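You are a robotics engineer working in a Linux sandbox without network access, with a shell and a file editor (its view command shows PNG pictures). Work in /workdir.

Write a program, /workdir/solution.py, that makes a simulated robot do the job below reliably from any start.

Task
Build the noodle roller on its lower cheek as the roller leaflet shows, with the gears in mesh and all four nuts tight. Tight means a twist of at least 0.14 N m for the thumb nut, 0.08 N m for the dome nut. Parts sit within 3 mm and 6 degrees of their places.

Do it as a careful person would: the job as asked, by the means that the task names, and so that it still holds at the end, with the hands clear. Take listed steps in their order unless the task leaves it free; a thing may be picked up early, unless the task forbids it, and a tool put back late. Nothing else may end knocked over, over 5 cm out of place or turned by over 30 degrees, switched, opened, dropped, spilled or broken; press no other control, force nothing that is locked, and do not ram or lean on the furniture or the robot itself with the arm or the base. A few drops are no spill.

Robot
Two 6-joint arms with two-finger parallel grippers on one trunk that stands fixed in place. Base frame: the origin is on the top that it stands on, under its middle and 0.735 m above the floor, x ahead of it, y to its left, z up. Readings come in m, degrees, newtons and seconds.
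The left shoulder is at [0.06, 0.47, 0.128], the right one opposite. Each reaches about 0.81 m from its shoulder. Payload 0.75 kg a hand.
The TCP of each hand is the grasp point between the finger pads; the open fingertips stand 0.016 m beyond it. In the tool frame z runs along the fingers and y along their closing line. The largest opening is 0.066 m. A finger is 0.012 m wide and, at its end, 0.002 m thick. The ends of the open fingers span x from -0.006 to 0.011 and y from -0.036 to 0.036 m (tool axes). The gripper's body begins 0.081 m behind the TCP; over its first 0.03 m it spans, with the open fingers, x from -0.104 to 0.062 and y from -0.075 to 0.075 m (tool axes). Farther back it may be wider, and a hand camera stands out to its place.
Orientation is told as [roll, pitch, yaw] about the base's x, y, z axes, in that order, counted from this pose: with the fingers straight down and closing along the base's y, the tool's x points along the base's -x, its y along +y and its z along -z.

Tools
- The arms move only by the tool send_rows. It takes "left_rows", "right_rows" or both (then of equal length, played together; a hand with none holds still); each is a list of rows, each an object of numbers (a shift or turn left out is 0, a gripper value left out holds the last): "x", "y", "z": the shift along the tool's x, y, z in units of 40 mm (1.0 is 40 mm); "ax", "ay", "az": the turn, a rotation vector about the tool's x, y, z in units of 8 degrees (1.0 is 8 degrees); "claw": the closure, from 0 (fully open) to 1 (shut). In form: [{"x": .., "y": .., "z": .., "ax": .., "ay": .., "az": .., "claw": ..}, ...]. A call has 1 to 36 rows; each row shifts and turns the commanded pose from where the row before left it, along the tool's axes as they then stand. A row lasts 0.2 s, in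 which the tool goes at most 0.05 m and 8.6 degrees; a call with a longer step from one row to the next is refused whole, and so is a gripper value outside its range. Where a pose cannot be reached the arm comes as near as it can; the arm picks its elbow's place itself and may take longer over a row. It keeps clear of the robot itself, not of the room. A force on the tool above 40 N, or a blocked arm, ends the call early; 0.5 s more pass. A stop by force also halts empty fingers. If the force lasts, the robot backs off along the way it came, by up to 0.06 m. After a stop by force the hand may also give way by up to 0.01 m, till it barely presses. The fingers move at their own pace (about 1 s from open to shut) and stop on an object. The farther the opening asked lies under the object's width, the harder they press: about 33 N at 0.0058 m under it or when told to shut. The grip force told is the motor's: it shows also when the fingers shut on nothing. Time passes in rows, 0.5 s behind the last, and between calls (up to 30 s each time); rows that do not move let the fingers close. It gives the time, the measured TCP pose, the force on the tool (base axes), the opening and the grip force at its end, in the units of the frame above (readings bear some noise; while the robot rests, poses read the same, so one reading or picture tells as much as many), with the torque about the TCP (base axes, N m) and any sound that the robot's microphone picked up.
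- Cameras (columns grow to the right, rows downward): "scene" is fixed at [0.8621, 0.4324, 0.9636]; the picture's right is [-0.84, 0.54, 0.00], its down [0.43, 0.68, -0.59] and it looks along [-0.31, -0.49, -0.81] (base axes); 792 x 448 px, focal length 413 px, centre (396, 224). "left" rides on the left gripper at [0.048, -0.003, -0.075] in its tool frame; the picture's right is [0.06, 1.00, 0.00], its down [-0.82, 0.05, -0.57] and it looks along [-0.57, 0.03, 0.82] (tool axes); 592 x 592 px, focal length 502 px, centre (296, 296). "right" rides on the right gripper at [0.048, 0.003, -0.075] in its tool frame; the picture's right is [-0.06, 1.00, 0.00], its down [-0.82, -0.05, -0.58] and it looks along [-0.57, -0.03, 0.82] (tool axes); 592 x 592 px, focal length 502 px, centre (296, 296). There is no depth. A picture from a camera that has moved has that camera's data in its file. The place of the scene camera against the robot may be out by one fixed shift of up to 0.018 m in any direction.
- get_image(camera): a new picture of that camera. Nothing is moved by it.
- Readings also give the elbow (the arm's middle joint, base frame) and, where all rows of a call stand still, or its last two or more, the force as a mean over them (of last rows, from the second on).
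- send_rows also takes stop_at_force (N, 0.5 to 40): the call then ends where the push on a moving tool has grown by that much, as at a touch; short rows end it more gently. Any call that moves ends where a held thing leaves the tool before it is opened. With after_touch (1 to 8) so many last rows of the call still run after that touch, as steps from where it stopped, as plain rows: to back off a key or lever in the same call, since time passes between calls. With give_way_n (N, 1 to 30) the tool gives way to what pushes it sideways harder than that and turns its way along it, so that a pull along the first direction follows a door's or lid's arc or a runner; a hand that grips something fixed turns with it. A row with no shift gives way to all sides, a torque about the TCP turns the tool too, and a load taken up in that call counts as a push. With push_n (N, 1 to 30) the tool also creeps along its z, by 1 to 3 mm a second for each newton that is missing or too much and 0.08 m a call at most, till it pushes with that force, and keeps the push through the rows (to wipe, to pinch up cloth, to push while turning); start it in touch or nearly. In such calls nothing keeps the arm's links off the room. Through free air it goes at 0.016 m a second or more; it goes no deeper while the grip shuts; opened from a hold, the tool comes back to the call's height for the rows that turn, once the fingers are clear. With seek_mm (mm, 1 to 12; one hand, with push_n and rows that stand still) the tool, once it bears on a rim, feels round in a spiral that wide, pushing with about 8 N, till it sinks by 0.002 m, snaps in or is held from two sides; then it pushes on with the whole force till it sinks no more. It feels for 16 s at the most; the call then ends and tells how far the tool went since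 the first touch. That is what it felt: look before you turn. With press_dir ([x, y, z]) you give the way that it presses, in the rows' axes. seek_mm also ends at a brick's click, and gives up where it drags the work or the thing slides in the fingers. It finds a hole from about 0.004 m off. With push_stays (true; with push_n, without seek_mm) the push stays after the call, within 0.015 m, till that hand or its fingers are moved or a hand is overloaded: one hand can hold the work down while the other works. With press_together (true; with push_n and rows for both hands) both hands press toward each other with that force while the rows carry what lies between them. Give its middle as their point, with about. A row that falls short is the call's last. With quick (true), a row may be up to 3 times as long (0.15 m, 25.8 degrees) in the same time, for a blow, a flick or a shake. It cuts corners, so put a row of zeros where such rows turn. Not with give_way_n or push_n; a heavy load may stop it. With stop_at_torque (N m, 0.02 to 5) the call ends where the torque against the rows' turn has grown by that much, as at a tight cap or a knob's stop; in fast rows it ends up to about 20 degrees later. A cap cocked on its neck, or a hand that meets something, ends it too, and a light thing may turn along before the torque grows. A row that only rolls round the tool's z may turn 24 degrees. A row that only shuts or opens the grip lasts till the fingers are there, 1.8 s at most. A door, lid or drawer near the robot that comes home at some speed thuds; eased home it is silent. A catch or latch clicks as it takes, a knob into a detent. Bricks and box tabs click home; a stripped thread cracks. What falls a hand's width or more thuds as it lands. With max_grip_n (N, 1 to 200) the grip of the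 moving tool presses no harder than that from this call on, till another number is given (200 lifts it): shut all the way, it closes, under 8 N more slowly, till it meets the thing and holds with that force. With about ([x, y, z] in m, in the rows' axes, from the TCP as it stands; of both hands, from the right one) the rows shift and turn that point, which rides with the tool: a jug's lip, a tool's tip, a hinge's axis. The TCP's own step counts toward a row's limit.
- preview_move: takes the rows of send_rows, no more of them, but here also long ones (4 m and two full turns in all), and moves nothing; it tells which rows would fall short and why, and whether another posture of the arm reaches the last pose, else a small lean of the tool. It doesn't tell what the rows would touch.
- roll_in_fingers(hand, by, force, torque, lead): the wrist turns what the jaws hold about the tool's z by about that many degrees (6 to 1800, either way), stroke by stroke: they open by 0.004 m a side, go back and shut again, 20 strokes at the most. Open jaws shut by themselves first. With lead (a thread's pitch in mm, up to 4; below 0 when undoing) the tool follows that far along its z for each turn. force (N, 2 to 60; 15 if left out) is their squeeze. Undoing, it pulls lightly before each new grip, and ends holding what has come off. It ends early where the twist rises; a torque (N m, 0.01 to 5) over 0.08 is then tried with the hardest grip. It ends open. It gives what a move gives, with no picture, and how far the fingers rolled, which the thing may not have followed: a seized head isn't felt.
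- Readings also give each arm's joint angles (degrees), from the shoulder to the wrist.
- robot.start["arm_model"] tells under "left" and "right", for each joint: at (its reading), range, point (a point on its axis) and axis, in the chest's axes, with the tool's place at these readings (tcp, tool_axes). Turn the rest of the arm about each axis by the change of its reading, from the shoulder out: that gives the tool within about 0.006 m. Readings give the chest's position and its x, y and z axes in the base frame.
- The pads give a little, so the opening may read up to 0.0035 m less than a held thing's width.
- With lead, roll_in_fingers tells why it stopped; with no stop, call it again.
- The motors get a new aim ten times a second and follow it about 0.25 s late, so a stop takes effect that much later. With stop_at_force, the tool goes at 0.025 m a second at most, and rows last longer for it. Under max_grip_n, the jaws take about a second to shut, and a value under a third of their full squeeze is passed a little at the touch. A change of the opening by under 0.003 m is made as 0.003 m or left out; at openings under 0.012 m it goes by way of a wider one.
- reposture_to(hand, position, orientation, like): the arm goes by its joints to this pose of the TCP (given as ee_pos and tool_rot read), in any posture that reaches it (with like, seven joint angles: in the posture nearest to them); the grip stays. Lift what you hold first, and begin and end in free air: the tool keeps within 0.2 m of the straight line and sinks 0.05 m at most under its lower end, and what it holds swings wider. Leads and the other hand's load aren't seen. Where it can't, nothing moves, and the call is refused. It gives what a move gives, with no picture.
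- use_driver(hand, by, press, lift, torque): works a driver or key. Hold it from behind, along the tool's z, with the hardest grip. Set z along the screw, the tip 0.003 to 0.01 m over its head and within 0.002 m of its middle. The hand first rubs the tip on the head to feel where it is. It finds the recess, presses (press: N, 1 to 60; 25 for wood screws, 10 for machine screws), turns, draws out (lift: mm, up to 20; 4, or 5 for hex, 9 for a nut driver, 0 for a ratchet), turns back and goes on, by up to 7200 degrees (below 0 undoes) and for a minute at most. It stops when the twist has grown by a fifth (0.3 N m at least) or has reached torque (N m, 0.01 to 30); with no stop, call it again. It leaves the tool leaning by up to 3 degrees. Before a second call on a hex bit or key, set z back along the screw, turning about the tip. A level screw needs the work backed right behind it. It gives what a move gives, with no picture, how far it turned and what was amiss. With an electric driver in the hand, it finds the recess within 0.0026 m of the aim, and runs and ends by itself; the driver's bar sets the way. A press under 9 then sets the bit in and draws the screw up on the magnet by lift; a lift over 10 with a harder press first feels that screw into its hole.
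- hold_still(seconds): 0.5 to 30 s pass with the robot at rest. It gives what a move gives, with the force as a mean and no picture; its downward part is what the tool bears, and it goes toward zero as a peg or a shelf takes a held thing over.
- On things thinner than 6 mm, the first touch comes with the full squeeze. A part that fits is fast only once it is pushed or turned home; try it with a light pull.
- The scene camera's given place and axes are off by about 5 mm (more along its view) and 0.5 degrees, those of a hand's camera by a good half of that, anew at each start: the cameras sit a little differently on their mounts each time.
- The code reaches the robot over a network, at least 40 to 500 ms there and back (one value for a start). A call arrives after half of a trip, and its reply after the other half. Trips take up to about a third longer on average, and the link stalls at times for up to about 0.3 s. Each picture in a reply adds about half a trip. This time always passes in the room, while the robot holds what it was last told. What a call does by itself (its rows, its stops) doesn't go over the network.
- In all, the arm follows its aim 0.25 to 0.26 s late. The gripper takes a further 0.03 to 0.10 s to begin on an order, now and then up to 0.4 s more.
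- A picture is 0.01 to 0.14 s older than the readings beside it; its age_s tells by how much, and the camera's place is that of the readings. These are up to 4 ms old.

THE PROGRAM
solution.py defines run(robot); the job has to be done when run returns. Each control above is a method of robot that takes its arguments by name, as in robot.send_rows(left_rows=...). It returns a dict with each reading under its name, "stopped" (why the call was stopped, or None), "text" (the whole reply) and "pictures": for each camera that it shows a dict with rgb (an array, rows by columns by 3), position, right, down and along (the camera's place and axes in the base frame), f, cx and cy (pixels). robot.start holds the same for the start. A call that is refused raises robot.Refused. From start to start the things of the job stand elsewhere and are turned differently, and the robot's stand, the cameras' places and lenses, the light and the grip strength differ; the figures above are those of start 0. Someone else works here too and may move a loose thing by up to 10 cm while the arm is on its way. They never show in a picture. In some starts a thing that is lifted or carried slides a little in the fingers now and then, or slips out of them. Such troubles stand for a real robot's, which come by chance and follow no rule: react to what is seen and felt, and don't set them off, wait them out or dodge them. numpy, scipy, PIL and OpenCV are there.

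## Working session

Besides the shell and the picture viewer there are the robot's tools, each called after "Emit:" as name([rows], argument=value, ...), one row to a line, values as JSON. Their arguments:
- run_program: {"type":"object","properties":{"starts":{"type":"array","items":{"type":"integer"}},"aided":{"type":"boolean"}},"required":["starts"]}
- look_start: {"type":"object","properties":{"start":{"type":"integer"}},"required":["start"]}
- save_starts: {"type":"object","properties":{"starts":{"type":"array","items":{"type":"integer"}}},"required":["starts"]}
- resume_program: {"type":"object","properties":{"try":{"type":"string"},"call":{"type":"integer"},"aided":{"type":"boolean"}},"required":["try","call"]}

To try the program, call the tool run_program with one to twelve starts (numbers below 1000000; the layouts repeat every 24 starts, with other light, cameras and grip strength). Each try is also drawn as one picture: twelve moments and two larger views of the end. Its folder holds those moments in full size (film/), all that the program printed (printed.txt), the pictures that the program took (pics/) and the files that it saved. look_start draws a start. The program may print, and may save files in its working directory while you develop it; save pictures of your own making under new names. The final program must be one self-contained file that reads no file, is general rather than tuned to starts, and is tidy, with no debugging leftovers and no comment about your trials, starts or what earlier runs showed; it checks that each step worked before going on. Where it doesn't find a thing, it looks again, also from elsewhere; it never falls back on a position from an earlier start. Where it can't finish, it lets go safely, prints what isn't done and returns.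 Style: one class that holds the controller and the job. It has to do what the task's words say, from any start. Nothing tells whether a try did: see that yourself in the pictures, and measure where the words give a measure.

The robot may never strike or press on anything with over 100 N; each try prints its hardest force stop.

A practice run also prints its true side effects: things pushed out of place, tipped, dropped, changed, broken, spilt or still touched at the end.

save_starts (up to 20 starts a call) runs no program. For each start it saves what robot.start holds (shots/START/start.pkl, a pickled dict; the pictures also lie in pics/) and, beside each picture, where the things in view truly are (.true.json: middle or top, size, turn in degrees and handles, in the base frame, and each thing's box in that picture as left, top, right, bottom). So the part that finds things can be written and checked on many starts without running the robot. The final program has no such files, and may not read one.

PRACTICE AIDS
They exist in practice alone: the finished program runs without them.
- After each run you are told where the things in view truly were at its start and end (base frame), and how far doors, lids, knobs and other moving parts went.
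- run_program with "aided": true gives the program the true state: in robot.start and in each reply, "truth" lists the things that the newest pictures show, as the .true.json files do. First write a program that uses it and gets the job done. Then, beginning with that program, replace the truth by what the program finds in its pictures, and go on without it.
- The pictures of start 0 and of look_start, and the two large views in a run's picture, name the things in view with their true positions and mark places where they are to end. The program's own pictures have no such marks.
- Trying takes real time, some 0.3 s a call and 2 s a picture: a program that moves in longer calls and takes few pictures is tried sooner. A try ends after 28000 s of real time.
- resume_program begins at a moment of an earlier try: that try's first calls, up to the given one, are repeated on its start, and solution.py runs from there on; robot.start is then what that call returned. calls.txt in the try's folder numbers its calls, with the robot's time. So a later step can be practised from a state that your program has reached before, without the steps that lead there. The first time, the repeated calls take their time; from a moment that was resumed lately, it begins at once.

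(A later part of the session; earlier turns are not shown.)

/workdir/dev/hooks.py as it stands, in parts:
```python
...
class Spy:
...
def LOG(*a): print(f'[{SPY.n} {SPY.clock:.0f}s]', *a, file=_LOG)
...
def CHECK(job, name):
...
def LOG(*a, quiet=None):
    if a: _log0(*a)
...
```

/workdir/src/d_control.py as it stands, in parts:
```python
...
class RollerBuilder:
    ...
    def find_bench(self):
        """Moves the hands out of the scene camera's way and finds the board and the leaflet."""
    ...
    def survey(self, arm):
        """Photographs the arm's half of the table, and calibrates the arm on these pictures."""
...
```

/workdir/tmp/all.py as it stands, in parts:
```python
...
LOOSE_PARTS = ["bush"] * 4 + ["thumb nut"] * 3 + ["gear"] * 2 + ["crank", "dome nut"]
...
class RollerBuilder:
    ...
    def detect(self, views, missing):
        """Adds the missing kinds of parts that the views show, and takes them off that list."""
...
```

```bash
cd /workdir && cat src/g_handling.py exp/thread.py exp/roll.py dev/hooks.py dev/build.sh dev/lg dev/show.py
```

```text
    # ------------------------------------------------------------ handling parts

    def refit(self, part, pose, views, spread, pivot=None):
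        """A part's pose fitted to the views from a guess that is a few millimetres off, and the share seen."""
        solids = self.solids(part)
        for sharpness, reaches in ((1.6, (6, 5, 4, 3)), (4, (4, 3, 2, 2))):
            close = closeups(views, placed(pose, part.shape.middle), part.shape.radius + 5 * MM, sharpness)
            pose = fit_shape(part.shape, pose, close, spread, reaches, solids, pivot)
        return pose, agreement(part.shape, pose, close, solids)

    def play(self, arm, part):
        """The freedom of a part between a hand's fingers, or just let go by them."""
        ahead, axis = unit(np.cross(self.tool(arm)[:3, 1], part.pose[:3, 2])), part.pose[:3, 2]
        pivot = frame(np.c_[ahead, np.cross(axis, ahead), axis], placed(part.pose, part.site.centre))
        yaw = 4 if part.shape.period else 0.01
        return pivot, [0.5, 2, yaw, 2, 0.4, 1.5] if part.holder else [1.5, 1.5, yaw, 1, 1, 3]

    def check_grip(self, arm):
        """Sees how the part lies in the fingers."""
        part, tool = arm.held, self.tool(arm)
        part.pose = tool @ part.grip
        pivot, spread = self.play(arm, part)
        seen, share = self.refit(part, part.pose, [self.snapshot(arm)], spread, pivot)
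        LOG('grip', part.kind, DIFF(pivot, seen, part.pose), '%.2f' % share, arm.width)
        part.grip = inverse(tool) @ seen

    def pick(self, part, plan):
        arm, width, other = plan.arm, plan.site.width, self.other(plan.arm)
        grasp = self.solve(arm, part.pose @ plan.tool)
        in_the_way = self.room(arm, grasp, self.body(other, other.post), FULL_OPENING, caution=5) < 0.01
        (self.park if in_the_way else self.stand_by)(other)
        opening = next((width + play for play in (0.018, 0.012) if self.room(arm, grasp, self.solids(), width + play) > 0),
                       width + JAW_PLAY)
        self.jaws(arm, opening)
        self.travel(arm, self.solve(arm, shift(z=LIFT) @ part.pose @ plan.tool))
        self.glide(arm, shift(z=LIFT - 8 * MM) @ part.pose @ plan.tool)
        seen, share = self.refit(part, part.pose, [self.snapshot(arm)], [0.01, 0.01, 3 if part.shape.period else 0.01, 2, 2, 0.1])
        LOG('pick', part.kind, plan.arm.hand, plan.lean, (seen - part.pose)[:3, 3] * 1e3, '%.2f' % share)
        if share < 0.4:
            raise Trouble(f"the {part.kind} is not where it was")
        part.pose, part.site = seen, plan.site
        self.grasp(arm, part, plan.tool)
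        self.glide(arm, shift(z=LIFT) @ self.tool(arm), 5 * MM)
        self.check_grip(arm)

    def grasp(self, arm, part, tool):
        """Comes down to a tool pose given in the part's frame, and shuts the fingers there."""
        self.glide(arm, shift(z=3 * MM) @ part.pose @ tool)
        self.settle(arm, shift(z=0.7 * MM) @ part.pose @ tool)
        self.jaws(arm, 0)
        if not -5 * MM < arm.width - part.site.width < 2 * MM:
            raise Trouble(f"the fingers missed the {part.kind}")
        off = placed(inverse(self.tool(arm)) @ part.pose, part.site.centre) - placed(inverse(tool), part.site.centre)
        part.grip = shift(*off * (1, 0, 1)) @ inverse(tool)
        arm.held, part.holder = part, arm

    def release(self, arm):
        """Lets go of the part and rises from it."""
        part = arm.held
        self.glide(arm, self.tool(arm), push=0)
        part.pose = self.tool(arm) @ part.grip
        self.jaws(arm, part.site.width + JAW_PLAY)
        arm.held = part.holder = None
        self.glide(arm, shift(z=LIFT) @ self.tool(arm))

    # ------------------------------------------------------------ assembling

    def fitted(self, kind=None):
        return [part for part in self.parts if part.home is not None and kind in (None, part.kind)]

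    def inspect(self, arm, part):
        """Fits the assembly, which may have slid in its nest, and a part at it to the pictures of both hands.

        All ends up as this arm sees it; the other camera gets a motion of its own. Returns the share seen of the part.
        """
        views, members = [self.snapshot(arm), self.snapshot(self.other(arm))], self.fitted()
        self.assembly = shift(*self.assembly[:2, 3]) @ spin("z", yaw_of(self.assembly))
        if part.holder:
            part.pose = self.tool(arm) @ part.grip
        middle = self.assembly @ shift(*ASSEMBLY_MIDDLE)
        freedoms = [self.play(arm, part), (middle, [0.3, 0.3, 1, 1.5, 1.5, 0.7]), (middle, [0.3, 0.3, 0.3, 1, 1, 1])]
        views[1].movers, movers = [2], [[0]]
        LOG(quiet=(P0 := part.pose, V0 := views[1].pose))
        for member in members:
            member.pose, turning = self.assembly @ member.home, member.kind in TURNING
            movers.append([1])
            if turning or member is part.mate:
                movers[-1] = [len(freedoms), 1]
                freedoms.append((member.pose, [0.25, 0.25, 5 if turning else 0.01, 0.2, 0.2, 0.1]))
        for sharpness, reaches in ((1, (6, 5, 4, 3)), (4, (4, 3, 2, 2))):
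            close = closeups(views, placed(part.pose, part.shape.middle), 0.2, sharpness)
            bodies = [(body.shape, body.pose, numbers) for body, numbers in zip([part] + members, movers)]
            motions = fit_bodies(bodies, freedoms, close, reaches, self.solids(part, *members))
            for body, numbers in zip([part] + members, movers):
                body.pose = moved(body.pose, motions, numbers)
            self.assembly = motions[1] @ self.assembly
            for view in views + close:
                view.pose = inverse(moved(np.eye(4), motions, view.movers)) @ view.pose
        for member in members:
            member.home = member.home @ spin("z", yaw_of(inverse(self.assembly @ member.home) @ member.pose))
        if part.holder:
            part.grip = inverse(self.tool(arm)) @ part.pose
        share = agreement(part.shape, part.pose, close, self.solids(part))
        LOG('see', DIFF(freedoms[0][0], part.pose, P0), '%.2f' % share, 'A', DIFF(middle, self.assembly, np.eye(4)), 'O', DIFF(middle, views[1].pose, V0)[3:], 'M', (part.mate.pose @ inverse(self.assembly @ part.mate.home) @ part.pose - part.pose)[:2, 3] * 1e3)
        return share

    @staticmethod
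    def seat_pose(part):
        """Where the part is to end, going by how its mate stands now."""
        pose = part.mate.pose @ inverse(part.mate.home) @ part.seat.pose @ part.turn
        return pose @ spin("z", wrapped(yaw_of(part.mate.pose) - yaw_of(pose), 90) if part.kind in KEYED else 0)

    def height(self, arm, goal):
        return (self.tool(arm) @ arm.held.grip - goal)[2, 3]

    def lower(self, arm, goal, stride, push=0, sway=0):
        """Takes the held part a stride down toward its goal, swaying it round with the wrist; returns its height."""
        tool, point, height = goal @ inverse(arm.held.grip), arm.held.grip[:3, 3], self.height(arm, goal)
        count = 13 if sway else 2 + int(stride / (6 * MM))
        heights = np.linspace(height, max(height - stride, -MM), count + 1)[1:]
        path = np.array(self.line(arm, shift(z=heights) @ tool, point))
        phase = np.arange(count) * 2 * np.pi / 5
        circle_round = np.c_[np.cos(phase), np.sin(phase)] * sway * np.sqrt(np.sin(np.linspace(0.3, np.pi, count)).clip(0))[:, None]
        path[:, 3:5] += circle_round @ np.linalg.pinv(jacobian(arm, path[0], point)[3:5, 3:5]).T
        self.follow(arm, path, push=push)
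        LOG(' low %.0f %d %.1f' % (stride * 1e3, push, sway * 1e3), (self.tool(arm) @ arm.held.grip - goal)[:3, 3] * 1e3)
        return self.height(arm, goal)

    def hover(self, arm):
        """Brings the held part just over its mate, looking until both stay as they were seen."""
        part = arm.held
        for _ in range(4):
            tool = self.seat_pose(part) @ inverse(part.grip)
            self.glide(arm, shift(z=part.seat.depth + 9 * MM) @ tool, point=part.grip[:3, 3])
            if self.inspect(arm, part) < 0.35:
                raise Trouble(f"the {part.kind} has shifted in the fingers")
            distance, angle = gap(tool, self.seat_pose(part) @ inverse(part.grip))
            if distance < 3 * MM and angle < 3:
                break
        self.settle(arm, shift(z=part.seat.depth + 3 * MM) @ self.seat_pose(part) @ inverse(part.grip), part.grip[:3, 3])

    def sink(self, arm, goal, until, hardest):
        """Lowers the part to a height, pushing harder and swaying where it sticks; tells whether it got there."""
        part, height, push = arm.held, self.height(arm, goal), 0
        while height > until and push <= hardest:
            stride = 30 * MM if part.kind == "sleeve" and height < part.seat.depth - 10 * MM else 8 * MM
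            before, height = height, self.lower(arm, goal, *((2 * MM, push, 1.3 * MM) if push else (stride,)))
            push = 0 if before - height > (2 * MM if push else 0.6 * stride) else 2 * push or 2
        return height <= until

    def insert(self, arm):
        """Puts the held part into its seat."""
        part, depth = arm.held, arm.held.seat.depth
        self.stand_by(self.other(arm))
        self.travel(arm, self.solve(arm, shift(z=depth + HOVER) @ self.seat_pose(part) @ inverse(part.grip)))
        for _ in range(5):
            self.hover(arm)
            if self.sink(arm, self.seat_pose(part), depth - 3 * MM, 4):
                break
        else:
            raise Trouble(f"the {part.kind} does not enter")
        for hardest in (8, 16, 16):
            self.sink(arm, self.seat_pose(part), 1.5 * MM, hardest)
            tool = inverse(part.grip)
            self.release(arm)
            share = self.inspect(arm, part)
            off = (part.pose - self.seat_pose(part))[:3, 3]
            LOG('seated', part.kind, off * 1e3, 'yaw %.1f' % yaw_of(inverse(self.seat_pose(part)) @ part.pose))
            if share > 0.35 and norm(off) < 1.5 * MM:
                part.home = part.seat.pose @ spin("z", yaw_of(inverse(self.assembly @ part.seat.pose) @ part.pose))
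                return
            self.grasp(arm, part, tool)
        raise Trouble(f"the {part.kind} does not go home")
def assign(job, p, st):
    p.seat, p.turn = st, np.eye(4)
    p.mate = min(job.fitted(st.mate), key=lambda m: norm((m.home - st.pose)[:3, 3]))
def nut_truth(job, p):
    T = [t for t in SPY.truth or [] if t['name'] == p.kind and t['centre'][2] > .1]
    return [(t['foot_top_z'], t['yaw'], t['tilt']) for t in T]
def run(robot):
    try:
        job = RollerBuilder(Spy(robot))
        job.find_bench()
        for arm in job.arms.values(): job.survey(arm)
        M = list(LOOSE_PARTS); job.detect(job.views, M); LOG(M); CHECK(job, 'surveyed')
        if START == 14:
            arm, st = job.arms['left'], SEATS[11]
            p = min([p for p in job.parts if p.kind == st.kind and tilt_of(p.pose) < 5], key=lambda p: p.pose[0, 3]); assign(job, p, st)
            site = GRIP_SITES[p.kind][0]
            cost, roll = job.efforts(arm, p, site, p.pose, LIFT); cost = cost + abs(LEANS) * 9
            best = np.unravel_index(cost.argmin(), cost.shape)
            job.pick(p, Record(arm=arm, site=site, tool=site.tools[best], lean=LEANS[best]))
            turns = spin('z', np.arange(0, 360, 3.)); q = job.solve(arm, job.seat_pose(p) @ turns @ inverse(p.grip))
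            p.turn = turns[np.abs(q[:, 5] - 160).argmin()]
            job.stand_by(job.other(arm))
            job.travel(arm, job.solve(arm, shift(z=st.depth + HOVER) @ job.seat_pose(p) @ inverse(p.grip)))
            job.hover(arm); goal = job.seat_pose(p)
            job.lower(arm, goal, 7 * MM); job.lower(arm, goal, MM, 2, MM); job.inspect(arm, p); LOG(nut_truth(job, p))
            def roll(by, push, step=8):
                n = int(abs(by) / step) + 1; now = job.tool(arm) @ p.grip; g = shift(*goal[:2, 3], now[2, 3]) @ spin('z', yaw_of(now))
                job.follow(arm, job.line(arm, g @ spin('z', np.linspace(0, -by, n + 1)[1:]) @ inverse(p.grip), p.grip[:3, 3]), push=push)
                LOG('roll', by, (job.tool(arm) @ p.grip - goal)[:3, 3] * 1e3, 'Tz %.3f' % job.reply['left_torque'][2], 'lag %.2f' % (backward(arm, arm.aim) - arm.told)[5], arm.width)
            for k in range(7):
                roll(45, 2); job.inspect(arm, p); LOG('h %.2f' % (job.height(arm, job.seat_pose(p)) * 1e3), nut_truth(job, p))
            for k in range(4):
                job.glide(arm, job.tool(arm), push=0); p.pose = job.tool(arm) @ p.grip
                job.jaws(arm, .035); arm.held = p.holder = None
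                job.inspect(arm, p); LOG('free', (p.pose - job.seat_pose(p))[:3, 3] * 1e3, tilt_of(p.pose), nut_truth(job, p))
                roll(-315, 0); job.jaws(arm, 0); arm.held, p.holder = p, arm; roll(315, 0 if k % 2 else 2)
        else:
            for st in SEATS[:5]:
                job.known_efforts = {}; CHECK(job, st.kind)
                for p in sorted([p for p in job.parts if p.kind == st.kind and p.home is None], key=lambda p: (tilt_of(p.pose) > 20, p.pose[0, 3])):
                    assign(job, p, st)
                    plan = job.transfer(p, p.pose, job.seat_pose(p), st.depth + HOVER, p.shape.period)
                    if plan: break
                p.turn = plan.turn; job.pick(p, plan); job.insert(plan.arm)
    except Exception: LOG(_tb.format_exc())
    job.known_efforts = {}; CHECK(job, 'end')
def nut_truth(job, p):
    job.snapshot(job.arms['right'])
    return [(np.array(t['centre']) * 1e3, t['yaw'], t['tilt']) for t in SPY.truth or [] if t['name'] == p.kind and t['centre'][2] > .1]
def run(robot):
    try:
        job = RESUME(robot, '015_start14/state_172')
        arm = job.arms['left']; p = arm.held; job.release(arm)
        p.pose = shift(z=3 * MM) @ job.seat_pose(p); job.inspect(arm, p)
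        def roll(w, by, **o):
            n = int(abs(by) / 23.9) + 1; t0 = SPY.clock
            job.read(job.robot.send_rows(left_rows=([{'claw': 1 - w / .066}] if w is not None else []) + [{'az': by / n / 8}] * n, **o))
            arm.aim = arm.aim @ spin('z', by)
            LOG('roll', w, by, '%.1fs' % (SPY.clock - t0), (job.tool(arm) - tool)[:3, 3] * 1e3, 'T%d' % (1e3 * forward(arm, arm.told)[:3, 2] @ job.reply['left_torque']), 'lag%d' % (100 * (backward(arm, arm.aim) - arm.told)[5]), arm.width * 1e3, job.reply['left_grip_force'], nut_truth(job, p) if arm.width < .031 else '')
            return job.reply['stopped']
        for lean in (28, 15):
            h = (p.pose - job.seat_pose(p))[2, 3]; LOG('lean', lean, 'h', h * 1e3, nut_truth(job, p))
            c = placed(job.seat_pose(p), (0, 0, h + 9.5 * MM))
            tool = shift(*c) @ leaning(heading(c - placed(arm.base, arm.shoulder)) + 180, -lean) @ shift(z=-12 * MM)
            job.jaws(arm, .04); job.travel(arm, job.solve(arm, shift(z=20 * MM) @ tool)); job.glide(arm, shift(z=5 * MM) @ tool); job.settle(arm, tool)
            if lean == 28:
                roll(None, 150); roll(0, -60, max_grip_n=8); roll(None, -45); roll(None, -195)
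                roll(.037, 300); roll(0, -60, max_grip_n=4); roll(None, -240); roll(.037, 150)
            else:
                roll(None, -150); roll(0, 60, max_grip_n=8); roll(None, 240)
                for k in range(6):
                    roll(.036, -300)
                    if roll(0, 300, stop_at_torque=.12): break
                roll(.036, -30)
            job.glide(arm, shift(z=30 * MM) @ job.tool(arm), push=0); LOG('up', (job.tool(arm) - tool)[:3, 3] * 1e3)
            job.inspect(arm, p)
    except Exception: LOG(_tb.format_exc())


# ======== DEV HOOKS ========
import pickle as _pk, time as _time, traceback as _tb, os as _os
np.set_printoptions(linewidth=220, suppress=True, precision=2)
cv2.setNumThreads(1)
_LOG = open('log.txt', 'w', buffering=1)
class Spy:
    def __init__(s, robot, n=0):
        s.r, s.start, s.Refused, s.n, s.f, s.clock, s.truth = robot, robot.start, robot.Refused, n, open('calls.pk', 'wb'), 0, robot.start.get('truth')
        global SPY; SPY = s
        _pk.dump(('start', {}, {a: b for a, b in robot.start.items() if a != 'pictures'}), s.f)
    def __getattr__(s, name):
        def call(**k):
            o = getattr(s.r, name)(**k); s.n += 1; s.clock = o.get('clock', s.clock)
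            if 'truth' in o and name == 'get_image': s.truth = o['truth']
            _pk.dump((name, k, {a: b for a, b in o.items() if a != 'pictures'}), s.f); s.f.flush()
            odd = [l for l in o['text'].split('\n') if not l.startswith(('clock', 'left_', 'right_', 'chest', 'left joints', 'right joints'))]
            if name != 'get_image' and (odd or o['stopped']): LOG('  !!', name, o['stopped'], odd)
            return o
        return call
def LOG(*a): print(f'[{SPY.n} {SPY.clock:.0f}s]', *a, file=_LOG)
def _keep(view, name, **more):
    cv2.imwrite(name + '.jpg', view.rgb[..., ::-1], [cv2.IMWRITE_JPEG_QUALITY, 97, cv2.IMWRITE_JPEG_SAMPLING_FACTOR, cv2.IMWRITE_JPEG_SAMPLING_FACTOR_444])
    view.name = _os.path.abspath(name)
    _pk.dump({**{k: v for k, v in vars(view).items() if k not in ('rgb', 'free')}, 'free': cv2.imencode('.png', view.free)[1], 'truth': SPY.truth, **more}, open(name + '.pk', 'wb'))
_snapshot = RollerBuilder.snapshot
def _snap(self, arm):
    view = _snapshot(self, arm)
    _os.makedirs('v', exist_ok=True)
    light = Record(**{**vars(view), 'arm': Record(**{**vars(arm), 'held': None, 'sightings': None})})
    _keep(light, f'v/{SPY.n:04d}', parts=[{k: v for k, v in vars(p).items() if k not in ('shape', 'holder', 'seat', 'mate', 'site')} | {'held': bool(p.holder)} for p in self.parts], fixtures=self.fixtures[len(FIXTURES):], base=self.base)
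    view.name = light.name
    return view
RollerBuilder.snapshot = _snap

def CHECK(job, name):
    r = job.robot; job.robot = None
    job.reply = {a: b for a, b in job.reply.items() if a != 'pictures'}
    class P(_pk.Pickler):
        def persistent_id(s, o):
            for k, sh in SHAPES.items():
                if o is sh: return ('shape', k)
            if isinstance(o, np.ndarray) and o.dtype == np.uint8 and o.size > 1e5:
                return ('img', cv2.imencode('.jpg' if o.ndim == 3 else '.png', o, [cv2.IMWRITE_JPEG_QUALITY, 97, cv2.IMWRITE_JPEG_SAMPLING_FACTOR, cv2.IMWRITE_JPEG_SAMPLING_FACTOR_444] if o.ndim == 3 else [])[1].tobytes())
    with open(f'state_{SPY.n}.pk', 'wb') as f: P(f).dump(vars(job))
    job.robot = r; LOG('CHECK', name)
def RESUME(robot, path):
    class U(_pk.Unpickler):
        def persistent_load(s, i): return SHAPES[i[1]] if i[0] == 'shape' else cv2.imdecode(np.frombuffer(i[1], np.uint8), -1)
    job = RollerBuilder.__new__(RollerBuilder); vars(job).update(U(open('/workdir/runs/' + path + '.pk', 'rb')).load())
    job.robot = Spy(robot, int(path.rsplit('_', 1)[1])); old = [a.told for a in job.arms.values()]
    if 'left_ee_pos' in robot.start: job.read(robot.start)
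    LOG('resumed', np.array([a.told for a in job.arms.values()]) - old)
    return job
_log0 = LOG
def LOG(*a, quiet=None):
    if a: _log0(*a)
def DIFF(pivot, a, b): return untwist(inverse(pivot) @ a @ inverse(b) @ pivot) * np.repeat([57.3, 1e3], 3)
START = int(_os.getcwd().rsplit('start', 1)[1]) if 'start' in _os.getcwd() else -1
#!/bin/bash
# build.sh [experiment.py]  -> solution.py (without argument: the final file, LOG lines stripped)
cd /workdir
if [ -n "$1" ]; then cat src/*.py dev/hooks.py "$1" > solution.py; else cat src/*.py | grep -v '^ *LOG(' > solution.py; fi
python3 -m py_compile solution.py && wc -l solution.py
#!/bin/bash
sed -E 's/ +/ /g; s/\[ /[/g; s/ \]/]/g; s/([0-9]\.[0-9])[0-9]([] ,])/\1\2/g; s/-0\.0?([] ])/0\1/g; s/\b0\.0?([] ])/0\1/g; s/^\[([0-9]+) ([0-9]+)s\]/\1/' /workdir/runs/$1/log.txt | grep -vE "CHECK|detect" | cut -c1-${2:-150}
# show.py RUN cols n n n...  : views with the believed parts drawn
exec(open('/workdir/dev/lib.py').read())
run=sys.argv[1];ims=[]
for n in sys.argv[3:]:
    if ':' in n: run,n=n.split(':')
    v=loadview(f'/workdir/runs/{run}/v/{int(n.rstrip("r")):04d}');a=v.arm;T=a.base@forward(a,v.told+a.offsets)
    P=[(p['kind'],T@p['grip'] if p['held'] in(True,a.hand) else p['pose']) for p in v.parts]
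    S=[s for k,p in P for s in solids_at(p,SHAPES[k].solids)];im=bgr(v)
    if not n.endswith('r'):
        for k,p in P: dots(im,outline_in(v,SHAPES[k].edges,p,S).pixels,(0,255,0),r=12)
    ims.append(label(im,n))
mont(ims,int(sys.argv[2]))
```

```bash
cd /workdir && cat dev/lib.py dev/fake.py dev/ed.py dev/trace.py; cat tmp/t4.py; ls runs; du -sh runs; df -h /workdir | tail -1; dev/lg 017_start14 200
```

```text
import glob,pickle,json,sys,time,os
_t=''.join(open(_f).read() for _f in sorted(glob.glob('/workdir/src/*.py')));open('/workdir/tmp/all.py','w').write(_t);exec(compile(_t,'/workdir/tmp/all.py','exec'))
np.set_printoptions(linewidth=200,suppress=True,precision=2)
def dots(im,px,col=(255,0,0),sc=1,o=(0,0),r=10):
    for u in px: cv2.circle(im,tuple((((u-o+.5)*sc-.5)*16).astype(int).tolist()),r,col,-1,16,4)
def mont(ims,cols,out='/workdir/tmp/a.jpg'):
    H=max(i.shape[0] for i in ims);W=max(i.shape[1] for i in ims);g=np.zeros((-(-len(ims)//cols)*H,cols*W,3),np.uint8)
    for k,i in enumerate(ims): g[k//cols*H:k//cols*H+i.shape[0],k%cols*W:k%cols*W+i.shape[1]]=i
    cv2.imwrite(out,g)
def label(im,t,y=12): cv2.putText(im,t,(2,y),0,.4,(0,0,0),3);cv2.putText(im,t,(2,y),0,.4,(0,255,255),1);return im
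def truth(s):
    th=json.load(open(f'/workdir/shots/{s%24}/pics/000_scene.true.json'))['things'];T={t['name']:t for t in th}
    uc=np.array(T['upper cheek']['centre']);d=uc-T['short roller']['centre'];B=spin('z',heading(d)-heading(np.array([-3.5,555])));o=uc-placed(B,[.061,.2645,0])
    return shift(o[0],o[1])@B,th
def loadview(n):
    n=n.rsplit('.',1)[0] if n.endswith(('.pk','.jpg')) else n
    v=Record(**pickle.load(open(n+'.pk','rb')));v.rgb=cv2.imread(n+'.jpg')[...,::-1].copy();v.free=cv2.imdecode(v.free,0);v.name=n;v.movers=[];v.blockers=getattr(v,"blockers",[]);return v
def calls(run):
    f=open(run+'/calls.pk','rb');L=[]
    while True:
        try: L.append(pickle.load(f))
        except Exception: return L
def bgr(v): return v.rgb[...,::-1].copy()
def overlay(v,items,im=None,col=(255,0,0),sc=1,o=(0,0),r=9):
    im=bgr(v) if im is None else im
    for e,p in items: dots(im,outline_in(v,SHAPES[e].edges if isinstance(e,str) else e,p).pixels,col,sc,o,r)
    return im
def LOG(*a,quiet=None):
    if a: print(*a)
def DIFF(pivot, a, b): return untwist(inverse(pivot) @ a @ inverse(b) @ pivot) * np.repeat([57.3, 1e3], 3)
def offline(run,relocate=True,upto=None):
    L=calls(run);st=dict(L[0][2]);s=int(run.rsplit('start',1)[1])
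    V=[loadview(f) for f in sorted(glob.glob(run+'/v/*.pk'))[:upto]]
    st['pictures']={h:dict(right=[1,0,0],down=[0,1,0],along=[0,0,1],position=[0,0,0]) for h in HANDS}
    job=RollerBuilder(Record(start=st));job.base=V[0].base;job.fixtures+=V[0].fixtures;job.truth=st.get('truth');job.leaflet=V[0].fixtures[0]
    for k,p in KIT_PLACES: job.add(k,shift(*np.array(p)*MM))
    for v in V:
        a=job.arms[v.arm.hand];v.saved=v.arm
        for k in('offsets','base','mount','first_mount'):
            if hasattr(v.arm,k): setattr(a,k,getattr(v.arm,k))
        v.arm=a
    job.views=V
    for v in V: v.pose=v.arm.base@forward(v.arm,v.told+v.arm.offsets)@v.arm.mount
    if relocate:
        if '/009_' in run or '/010_' in run:
            S=pickle.load(open(f'/workdir/shots/{s}/start.pkl','rb'));j0=RollerBuilder(Record(start=S))
            for h,a in job.arms.items():
                ms=np.array([locate_mount(v,j0.arms[h].mount) for v in V[:28] if v.arm is a]);a.first_mount=np.median(ms,0);a.mdev=norm(ms[:,:3,3]-a.first_mount[:3,3])*1e3
            for v in V: job.sight(v,1.5)
            for a in job.arms.values(): job.calibrate(a)
        for v in V: job.sight(v,.5)
        for a in job.arms.values(): job.calibrate(a);a.misfit=norm(job.misfit[:-12].reshape(-1,6))
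    return job

def cached(run):
    f=run+'/cache.pk'
    if not os.path.exists(f):
        job=offline(run);pickle.dump(({h:{k:getattr(a,k) for k in('offsets','base','mount','first_mount')} for h,a in job.arms.items()},[v.pose for v in job.views]),open(f,'wb'));return job
    job=offline(run,False);A,P=pickle.load(open(f,'rb'))
    for h in A: vars(job.arms[h]).update(A[h])
    for v,p in zip(job.views,P): v.pose=p
    return job
def trueK(job,th=None):
    T=[t for t in job.truth if t['name'] in('upper cheek','short roller','long roller')];P=np.array([t['centre'][:2] for t in T])
    Q=np.array([{'u':(61,265),'s':(60,-290),'l':(60,-210)}[t['name'][0]] for t in T])*MM
    p,q=(P-P.mean(0))@[1,1j],(Q-Q.mean(0))@[1,1j]
    return shift(*Q.mean(0))@spin('z',np.angle((q*p.conj()).sum(),deg=True))@shift(*-P.mean(0))
def crop(v,p,r,size=220,items=(),gamma=1):
    c=project(v,p);R=r*v.focal/norm(p-v.pose[:3,3]);sc=size/2/R;o=c-R
    im=cv2.warpAffine(bgr(v),np.array([[sc,0,(.5-o[0])*sc-.5],[0,sc,(.5-o[1])*sc-.5]]),(size,size),flags=cv2.INTER_CUBIC)
    im=(255*(im/255)**gamma).astype(np.uint8)
    return overlay(v,items,im,(0,0,255),sc,o,6)
def leads(r):
    "per call: (hand, told before, told after, cmd, previous row cmd)"
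    L=calls(r);job=offline(r,False,1);X=[]
    for name,k,o in L[1:]:
        if name=='get_image': continue
        b={h:a.told for h,a in job.arms.items()};job.read(o)
        for h,a in job.arms.items():
            if name=='reposture_to' and k['hand']==h: a.aim=frame(Rotation.from_euler('xyz',k['orientation'],degrees=True).as_matrix()*(-1,1,-1),k['position']);a.ok=1
            for w in k.get(h+'_rows',[]): p=a.aim;a.aim=a.aim@twist(np.r_[np.radians([8*w.get(n,0) for n in('ax','ay','az')]),[.04*w.get(n,0) for n in 'xyz']])
            if 'x' in k.get(h+'_rows',[{}])[0] and hasattr(a,'ok'): X.append(Record(h=h,q0=b[h],q=a.told,c=backward(a,a.aim),c0=backward(a,p),n=len(k[h+'_rows']),g=jacobian(a,a.told,(0,0,-.1))[5],a=a))
    return X
def state(path):
    class U(pickle.Unpickler):
        def persistent_load(s, i): return SHAPES[i[1]] if i[0] == 'shape' else cv2.imdecode(np.frombuffer(i[1], np.uint8), -1)
    if 'state' not in path: path=max(glob.glob(f'/workdir/runs/{path}/state_*.pk'),key=lambda f:int(f[:-3].rsplit('_',1)[1]))[14:-3]
    job = RollerBuilder.__new__(RollerBuilder); vars(job).update(U(open('/workdir/runs/' + path + '.pk', 'rb')).load());return job
exec(open('/workdir/dev/lib.py').read())
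rng=np.random.default_rng(0)
def fake(job):
    job.n=0
    for a in job.arms.values(): a.tb=rng.uniform(.75,1.3,6);a.b0=rng.normal(0,[.08,.2,.2,.07,.1,.07]);a.told=PARKED.copy();a.in_step=True;a.friction=np.zeros((6,2));a.doubt=FRICTION_DOUBT
    def send(arm,aims,**k):
        job.n+=1;N=twist(np.r_[rng.normal(0,np.radians(.15),3),rng.normal(0,.0004,3)])
        for A in aims:
            c=backward(arm,A@N);g=jacobian(arm,c,(0,0,-.1))[5];c=c-LEAD-LEAD_PER_LEVER*g-arm.b0;b=arm.tb*(DEAD_BAND-BAND_PER_LEVER*g);arm.told=np.clip(arm.told,c-b,c+b)
    job.send=send
def sub(f,a,b,n=1):
    f='/workdir/src/'+F[f];t=open(f).read();assert t.count(a)>=1,(f,a);open(f,'w').write(t.replace(a,b) if n==0 else t.replace(a,b,n))
def cut(f,a,b,new):
    f='/workdir/src/'+F[f];t=open(f).read();i=t.index(a);j=t.index(b,i) if b else len(t);open(f,'w').write(t[:i]+new+t[j:])
import os
F={n[0]:n for n in os.listdir('/workdir/src') if n.endswith('.py')}
exec(open('/workdir/dev/lib.py').read())
run='/workdir/runs/'+sys.argv[1];a,b=int(sys.argv[2]),int(sys.argv[3])
L=calls(run);V=sorted(glob.glob(run+'/v/*.pk'));n0=0
try: n0=int(open(run+'/log.txt').readline().split()[0][1:]) if 'resumed' in open(run+'/log.txt').readline() else 0
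except Exception: pass
arms={}
for f in V:
    if int(f[-7:-3])<=b+8 or len(arms)<1: v=pickle.load(open(f,'rb'));arms[v['arm'].hand]=v['arm']
job=RollerBuilder.__new__(RollerBuilder);job.arms=arms
for arm in arms.values(): arm.ok=0
for n,(name,k,o) in enumerate(L[1:],n0+1):
    if name=='get_image':
        f=f'{run}/v/{n:04d}.pk'
        if os.path.exists(f) and n<=b:
            v=pickle.load(open(f,'rb'))['arm'];arms[v.hand].aim=v.aim
        if a<=n<=b: print(n,'img',k['camera'])
        continue
    job.read(o)
    for h,arm in arms.items():
        if name=='reposture_to' and k['hand']==h: arm.aim=frame(Rotation.from_euler('xyz',k['orientation'],degrees=True).as_matrix()*(-1,1,-1),k['position'])
        rows=k.get(h+'_rows',[])
        for w in rows: arm.aim=arm.aim@twist(np.r_[np.radians([8*w.get(c,0) for c in('ax','ay','az')]),[.04*w.get(c,0) for c in 'xyz']])
        if (rows or k.get('hand')==h) and a<=n<=b:
            T=job.tool(arm);c=backward(arm,arm.aim);C=arm.base@forward(arm,c+arm.offsets)
            f=lambda x,p=1:'['+' '.join(f'{y:.{p}f}' for y in x)+']'
            print(n,h[0],len(rows),'tip',f(placed(T,FINGERTIP)*1e3),'cmd-',f((placed(C,FINGERTIP)-placed(T,FINGERTIP))*1e3),'lead',f(c-arm.told,2),'F',f(arm.base[:3,:3]@o[h+'_ft_force']),'w%.1f'%(arm.width*1e3),*(['T',f(arm.base[:3,:3]@o[h+'_torque'],2),'q',f(arm.told,2)] if len(sys.argv)>4 else []))
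# smoke test offline with recorded pictures
exec(open('/workdir/dev/fake.py').read())
job=offline('runs/010_start10',True,28);job.assembly=np.eye(4)
for a in job.arms.values(): print(a.offsets,np.median(a.misfit))
t=time.time();M=list(LOOSE_PARTS);LOG0=LOG;LOG=lambda *a,**k:0;job.detect(job.views,M);print(M,time.time()-t);LOG=LOG0
fake(job)
for a in job.arms.values(): a.post=job.viewpoint(a,ASSEMBLY_MIDDLE,0,62,.3);print(a.post,(a.base@forward(a,a.post)@a.mount)[:3,2:].T)
def snap_(arm):
    v=Record(**vars(job.views[0]));v.rgb=v.rgb*0;v.pose=job.tool(arm)@arm.mount;v.blockers=job.body(job.other(arm));return v
job.snapshot=snap_;agreement=lambda *a:.8
def jaws(arm,w,**k): arm.width=w or job.p.site.width
job.jaws=jaws
exec(open('exp/thread.py').read())
for st in SEATS[:3]:
    job.known_efforts={}
    for p in [p for p in job.parts if p.kind == st.kind and p.home is None]:
        assign(job,p,st);plan=job.transfer(p,p.pose,job.seat_pose(p),st.depth+HOVER,p.shape.period)
        if plan: break
    job.p=p;p.turn=plan.turn;t=time.time();job.pick(p,plan);job.insert(plan.arm);print(job.n,time.time()-t)
002_start1
004_start0
005_start0
006_start2
006_start3
006_start4
007_start2
008_start2
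008_start3
008_start4
009_start0
009_start5
010_start1
010_start10
010_start11
010_start15
010_start19
010_start2
010_start21
010_start22
010_start23
010_start3
010_start4
010_start7
011_start11
011_start13
012_start13
013_start13
014_start10
014_start13
014_start21
015_start1
015_start13
015_start14
015_start21
016_start14
017_start14
1008M	runs
/dev/vda        252G  2.6G   79G   4% /
172 resumed [[0 0 0 0 0 0]
 [0 0 0 0 0 0]]
177 see [0.4 0 0 0 -0.1 -0.4] 0.6 A [0 0 -0.6 0.7 -1.4 0.6] O [0.2 -0.8 -0.3] M [0.1 0]
178 lean 28 h 2.28736544300176 [(array([400., 134., 141.]), 31.0, 0)]
185 roll None 150 2.0s [0.4 -1.3 0.8] T-47 lag-41 40.099999999999994 0 
187 roll 0 -60 2.4s [1.5 1.1 0.1] T106 lag116 27.5 7.7 [(array([400., 134., 141.]), 85.0, 0)]
189 roll None -45 1.3s [1.6 0.4 0.6] T149 lag148 27.7 8.7 [(array([401., 132., 143.]), 131.0, 1)]
191 roll None -195 2.7s [0 -1.3 0.8] T112 lag54 27.5 6.7 [(array([400., 134., 142.]), -29.0, 0)]
192 roll 0.037 300 3.9s [0.3 -1.0 1.] T-83 lag-71 37.400000000000006 0 
194 roll 0 -60 2.2s [1.4 0.8 0.7] T137 lag98 27.7 4.8 [(array([400., 134., 142.]), 24.0, 0)]
195 !! send_rows stopped in row 6 (left hand): the held thing left the tool; the commanded pose is now the measured one ['stopped in row 6 (left hand): the held thing left the tool; the commanded pose
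196 roll None -240 2.4s [-0.7 -1.3 0.5] T-69 lag11507 25.4 4.5 [(array([407., 132., 148.]), 126.0, 3)]
197 roll 0.037 150 2.8s [-0.3 -1.5 0.7] T-16 lag11456 37.3 0.1 
198 !! send_rows None ['left hand out of reach, approached as far as the arm can: row 8 (row 8: joint 6 at its end (1 is at the shoulder); short by 0.001 m and 6.0 degrees)']
198 Traceback (most recent call last):
 File "solution.py", line 1615, in run
 job.glide(arm, shift(z=30 * MM) @ job.tool(arm), push=0); LOG('up', (job.tool(arm) - tool)[:3, 3] * 1e3)
 ~~~~~~~~~^^^^^^^^^^^^^^^^^^^^^^^^^^^^^^^^^^^^^^^^^^^^^^^
 File "solution.py", line 1080, in glide
 self.follow(arm, self.line(arm, poses, point), **options)
 ~~~~~~~~~~~^^^^^^^^^^^^^^^^^^^^^^^^^^^^^^^^^^^^^^^^^^^^^^
 File "solution.py", line 1045, in follow
 self.send(arm, forward(arm, np.array(aims)), **options)
 ~~~~~~~~~^^^^^^^^^^^^^^^^^^^^^^^^^^^^^^^^^^^^^^^^^^^^^^
 File "solution.py", line 1024, in send
 raise Trouble(f"the {arm.hand} arm stopped: {self.reply['stopped'] or 'out of reach'}")
<run_path>.Trouble: the left arm stopped: out of reach
```

View /workdir/start0/pics/000_scene.png

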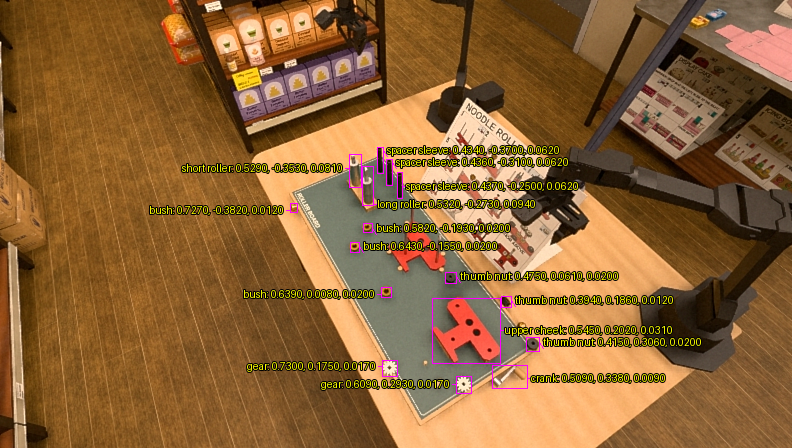

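```bash
cd /workdir && ls runs/005_start0 runs/004_start0 runs/002_start1 | head -80; ls tmp; dev/lg 015_start21 170; dev/lg 014_start10 170 | head -150
```

```text
runs/002_start1:

runs/004_start0:
calls.txt
film.png
log.pkl
printed.txt
solution.py

runs/005_start0:
L0.pkl
L0.png
L1.pkl
L1.png
L2.pkl
L2.png
L3.pkl
L3.png
L4.pkl
L4.png
L5.pkl
L5.png
L6.pkl
L6.png
L7.pkl
L7.png
L8.pkl
L8.png
LS0.pkl
LS0.png
LS1.pkl
LS1.png
LS2.pkl
LS2.png
R0.pkl
R0.png
R1.pkl
R1.png
R2.pkl
R2.png
R3.pkl
R3.png
R4.pkl
R4.png
R5.pkl
R5.png
R6.pkl
R6.png
R7.pkl
R7.png
R8.pkl
R8.png
RS0.pkl
RS0.png
RS1.pkl
RS1.png
RS2.pkl
RS2.png
calls.txt
claw0.pkl
claw0.png
claw1.pkl
claw1.png
claw2.pkl
claw2.png
claw3.pkl
claw3.png
film.png
leaf0.pkl
leaf0.png
leaf1.pkl
leaf1.png
leaf2.pkl
leaf2.png
leaf3.pkl
leaf3.png
leaf4.pkl
leaf4.png
leaf5.pkl
leaf5.png
a.jpg
all.py
b.jpg
c.jpg
d0.jpg
d0.pk
d1.jpg
d1.pk
det.py
det.sh
dome.pk
o0
o1
ov.py
ov0.jpg
ov1.jpg
ov2.jpg
ov3.jpg
t.py
t1.py
t2.py
t3.py
t4.py
t5.py
t6.py
v0.png
v1.png
v2.png
v3.png
v4.png
v5.png
92 []
97 pick bush right -36 [-0.6 1.8 0] 0.88
103 grip bush [-0.4 1.4 0 1.2 0 0.2] 0.8 0.0235
107 see [-0.1 -0.1 0 0.2 0 -0.1] 0.8 A [0.2 0 -0.1 -0.8 1.0 1.5] O [-0.8 1.8 0.2] M [-0.1 0.3]
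111 low 8 0 0 [-0.2 0.9 8.3]
112 low 2 2 1.3 [-0.6 -1.9 3.3]
113 low 8 0 0 [0 -0.5 1.1]
118 see [0.6 0.1 0 0.7 0.3 -1.6] 0.7 A [0.4 0.2 0.4 -0.5 0 0.8] O [0.2 1.1 -0.4] M [0 0]
118 seated bush [0.1 0 0] yaw -0.7
119 Traceback (most recent call last):
 File "solution.py", line 1623, in run
 p.turn = plan.turn; job.pick(p, plan); job.insert(plan.arm)
 ~~~~~~~~^^^^^^^^^
 File "solution.py", line 1381, in pick
 self.travel(arm, self.solve(arm, shift(z=LIFT) @ part.pose @ plan.tool))
 ~~~~~~~~~~~^^^^^^^^^^^^^^^^^^^^^^^^^^^^^^^^^^^^^^^^^^^^^^^^^^^^^^^^^^^^^
 File "solution.py", line 1153, in travel
 way = self.route(arm, goal)
 File "solution.py", line 1150, in route
 raise Trouble(f"the {arm.hand} arm finds no free way")
<run_path>.Trouble: the right arm finds no free way

91 []
95 pick bush right -9 [-0.2 0.2 0] 0.85
106 grip bush [0 -0.6 0 1.0 0 0.3] 0.8 0.0238
109 grip bush [0 -0.2 0 0.1 0 -0.2] 0.8 0.0238
119 insert [0 0.3 0.2] [-2.1, -3.3, 6.5]
120 grip bush [0 -0.1 0 0 0 -0.1] 0.8 0.0238
128 pick bush right 6 [0 0.4 0] 0.81
134 grip bush [0 0.5 0 0.1 0 0.1] 0.7 0.0241
137 grip bush [0 0 0 0 0 -0.1] 0.7 0.0241
143 insert [0 -0.5 0] [-1.1, -1.3, 6.9]
144 grip bush [0 -0.2 0 0 0 0.2] 0.7 0.0241
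152 pick short roller right -6 [0.4 -0.1 0] 0.80
160 grip short roller [-0.2 -1.5 -3.3 -0.3 0 0] 0.8 0.0112
163 grip short roller [0 0 0 0 0 -0.1] 0.8 0.0112
167 insert [1.2 0.3 -0.4] [-2.7, -3.3, 3.2]
168 grip short roller [0 0.5 0.2 0 0 0] 0.8 0.0112
176 pick long roller right 6 [0 -0.3 0] 0.73
183 grip long roller [0.7 0.9 0 0 0 -0.5] 0.7 0.0112
186 grip long roller [-0.2 0 0.1 0 0 0] 0.7 0.0112
194 insert [0.7 -0.3 -0.5] [1.7, 1.9, 2.7]
195 grip long roller [-0.2 0 0 0 0 0] 0.7 0.0112
204 pick sleeve right 33 [0.1 0.1 0] 0.87
211 grip sleeve [0 0 0 0 0 0.3] 0.8 0.0146
214 grip sleeve [0 -0.1 0 0 0 -0.1] 0.8 0.0146
224 insert [0.1 0.1 0.3] [-5.1, -8.0, 7.5]
225 grip sleeve [0 0 0 -0.5 0.1 -2.3] 0.7 0.0146
233 pick sleeve right -9 [0 -0.5 0] 0.77
238 grip sleeve [0.3 -0.1 0 0.2 0 -0.4] 0.7 0.0146
241 grip sleeve [0.1 0 0 0 0 0] 0.7 0.0146
245 insert [-0.2 0.5 -4.6] [-3.9, -2.4, 0.7]
246 grip sleeve [-0.3 0 0 -1.1 0 0.2] 0.5 0.0146
254 pick sleeve right -21 [-0.3 -0.8 0] 0.78
263 grip sleeve [0.4 -1.3 0 0.1 0 -0.3] 0.8 0.0146
266 grip sleeve [0.1 2.0 0 1.4 -0.1 -0.9] 0.8 0.0146
273 insert [6.1 11.6 11.4] [-1.5, -1.4, 0.4]
274 grip sleeve [-0.2 0.5 0 -0.8 -0.2 0] 0 0.0115
280 insert [12.2 18.1 55.4] [-7.0, -5.7, 1.9]
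281 grip sleeve [0 0 0 0.1 0 0.1] 0.1 0.0087
285 insert [0.8 -1.2 -4.7] [-4.5, -4.3, -0.3]
286 grip sleeve [0 -0.2 0 0 0 -0.1] 0 0.0087
295 pick upper cheek left 33 [0.5 -0.7 0] 0.79
304 grip upper cheek [-0.1 0.1 -0.2 0.2 0.1 -0.3] 0.7 0.0476
307 grip upper cheek [0 0.6 0.2 0 -0.1 0.6] 0.8 0.0476
317 insert [0.5 -1.6 10.7] [-7.2, 8.4, -2.0]
318 grip upper cheek [-0.1 -0.5 -0.2 0.1 0.1 -0.6] 0.8 0.0476
322 insert [1.4 -1.6 9.8] [-11.3, 15.2, 0.9]
323 grip upper cheek [0 -0.4 0 0 0 0] 0.8 0.0476
330 insert [1.2 -0.2 -0.4] [-5.2, 7.2, 2.2]
331 grip upper cheek [0.1 0.3 0.2 -0.2 -0.1 0.5] 0.7 0.0476
340 pick bush right -6 [0 0.1 0] 0.85
346 grip bush [-0.2 0.6 0 -0.3 0 0.1] 0.8 0.0241
349 grip bush [-0.2 -0.1 0 0 0 -0.1] 0.8 0.0241
353 insert [1.1 0.9 8.0] [-0.3, 0.1, 7.2]
354 grip bush [0.2 -0.7 0 -0.4 0 1.1] 0.7 0.0241
359 insert [1.7 0.1 3.2] [-3.7, -3.6, 2.4]
360 grip bush [0.1 2.0 0 0.3 0 -0.6] 0.7 0.0238
364 insert [0.6 -0.3 -0.1] [-6.7, -6.9, -1.2]
365 grip bush [0.1 0.2 0 0 0 0.4] 0.7 0.0238
373 pick bush right -9 [-0.1 0 0] 0.87
378 grip bush [0 0.3 0 -0.1 0 0] 0.8 0.0235
381 grip bush [0 0 0 0 0 0] 0.8 0.0235
388 insert [3.6 4.4 16.7] [-8.0, -8.8, 2.5]
389 grip bush [-0.1 4.0 0 0 0 0.2] 0.8 0.0235
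396 insert [1.3 0.3 0] [-4.3, -5.4, 5.7]
397 grip bush [0 0 0 0.2 0 -0.1] 0.8 0.0235
```

```bash
cd /workdir && python3 -c "
import cv2,numpy as np
ims=[cv2.imread(f'runs/005_start0/leaf{i}.png') for i in range(6)]
g=np.vstack([np.hstack(ims[:3]),np.hstack(ims[3:])]);cv2.imwrite('tmp/a.jpg',g)
"
```

```text
(no output)
```

View /workdir/tmp/a.jpg

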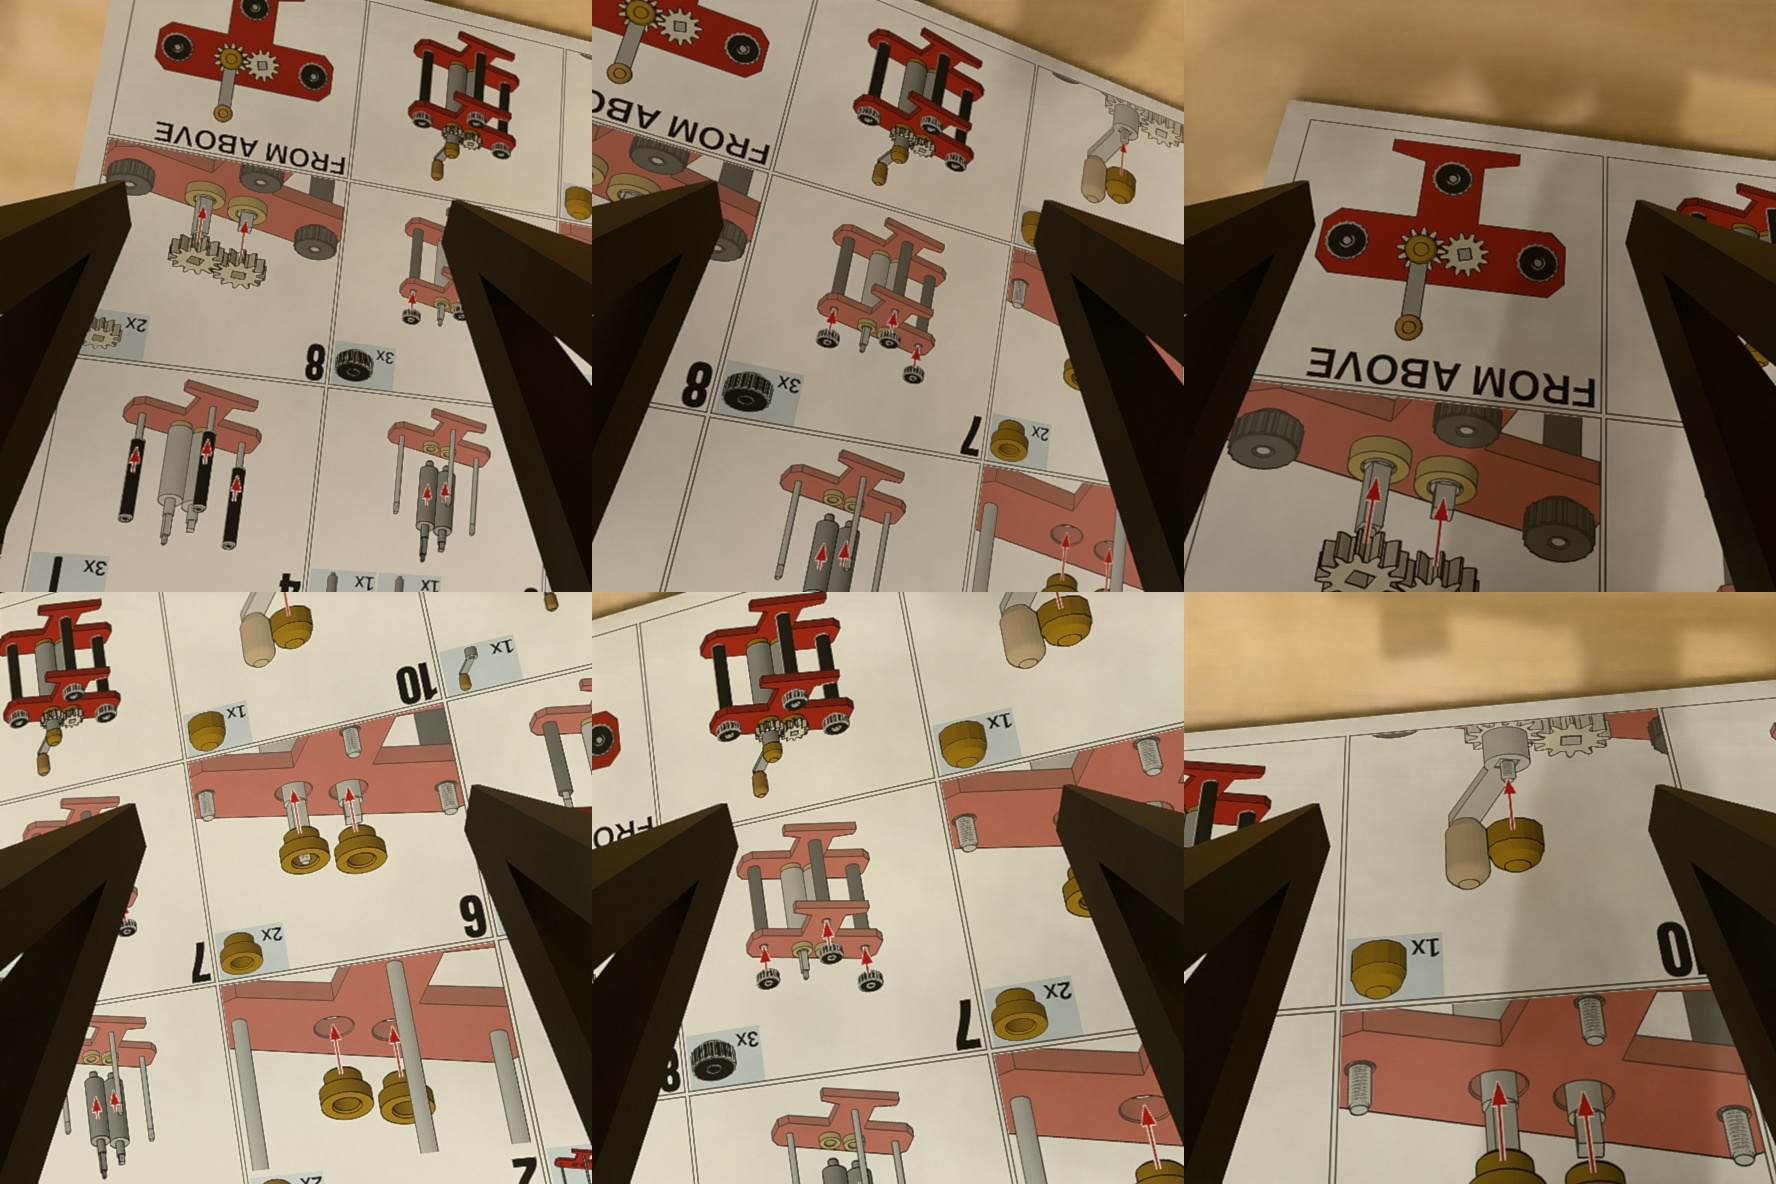

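```bash
cd /workdir && cat > exp/sv.py <<'E'
def run(robot):
    try:
        job = RollerBuilder(Spy(robot))
        job.find_bench()
        for arm in job.arms.values(): job.survey(arm)
        M = list(LOOSE_PARTS); job.detect(job.views, M); LOG(M); CHECK(job, 'surveyed')
    except Exception: LOG(_tb.format_exc())
E
dev/build.sh exp/sv.py; grep -n reposture -B1 -A1 runs/015_start14/calls.txt | cut -c1-200 | head; ls -la runs/015_start14 | head -20; free -m
```

```text
1593 solution.py
1-1 3.2 s send_rows
2:2 4.1 s reposture_to
3-3 7.5 s send_rows
4:4 8.4 s reposture_to
5-5 8.5 s get_image
total 13740
drwxr-xr-x  5 agent agent    4096 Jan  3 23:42 .
drwxr-xr-x 39 agent agent    4096 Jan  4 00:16 ..
-rw-r--r--  1 agent agent  619094 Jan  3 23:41 calls.pk
-rw-r--r--  1 agent agent    3596 Jan  1  1970 calls.txt
drwxr-xr-x  2 agent agent    4096 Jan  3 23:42 film
-rw-r--r--  1 agent agent 1609412 Jan  1  1970 film.png
-rw-r--r--  1 agent agent    4265 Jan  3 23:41 log.txt
drwxr-xr-x  2 agent agent    4096 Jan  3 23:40 pics
-rw-r--r--  1 agent agent       0 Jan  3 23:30 printed.txt
-rw-r--r--  1 agent agent   86094 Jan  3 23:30 solution.py
-rw-r--r--  1 agent agent 6147879 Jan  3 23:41 state_172.pk
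-rw-r--r--  1 agent agent 5559083 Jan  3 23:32 state_91.pk
drwxr-xr-x  2 agent agent    4096 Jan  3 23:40 v
               total        used        free      shared  buff/cache   available
Mem:            3984         332        3694          13         162        3651
Swap:              0           0           0
```

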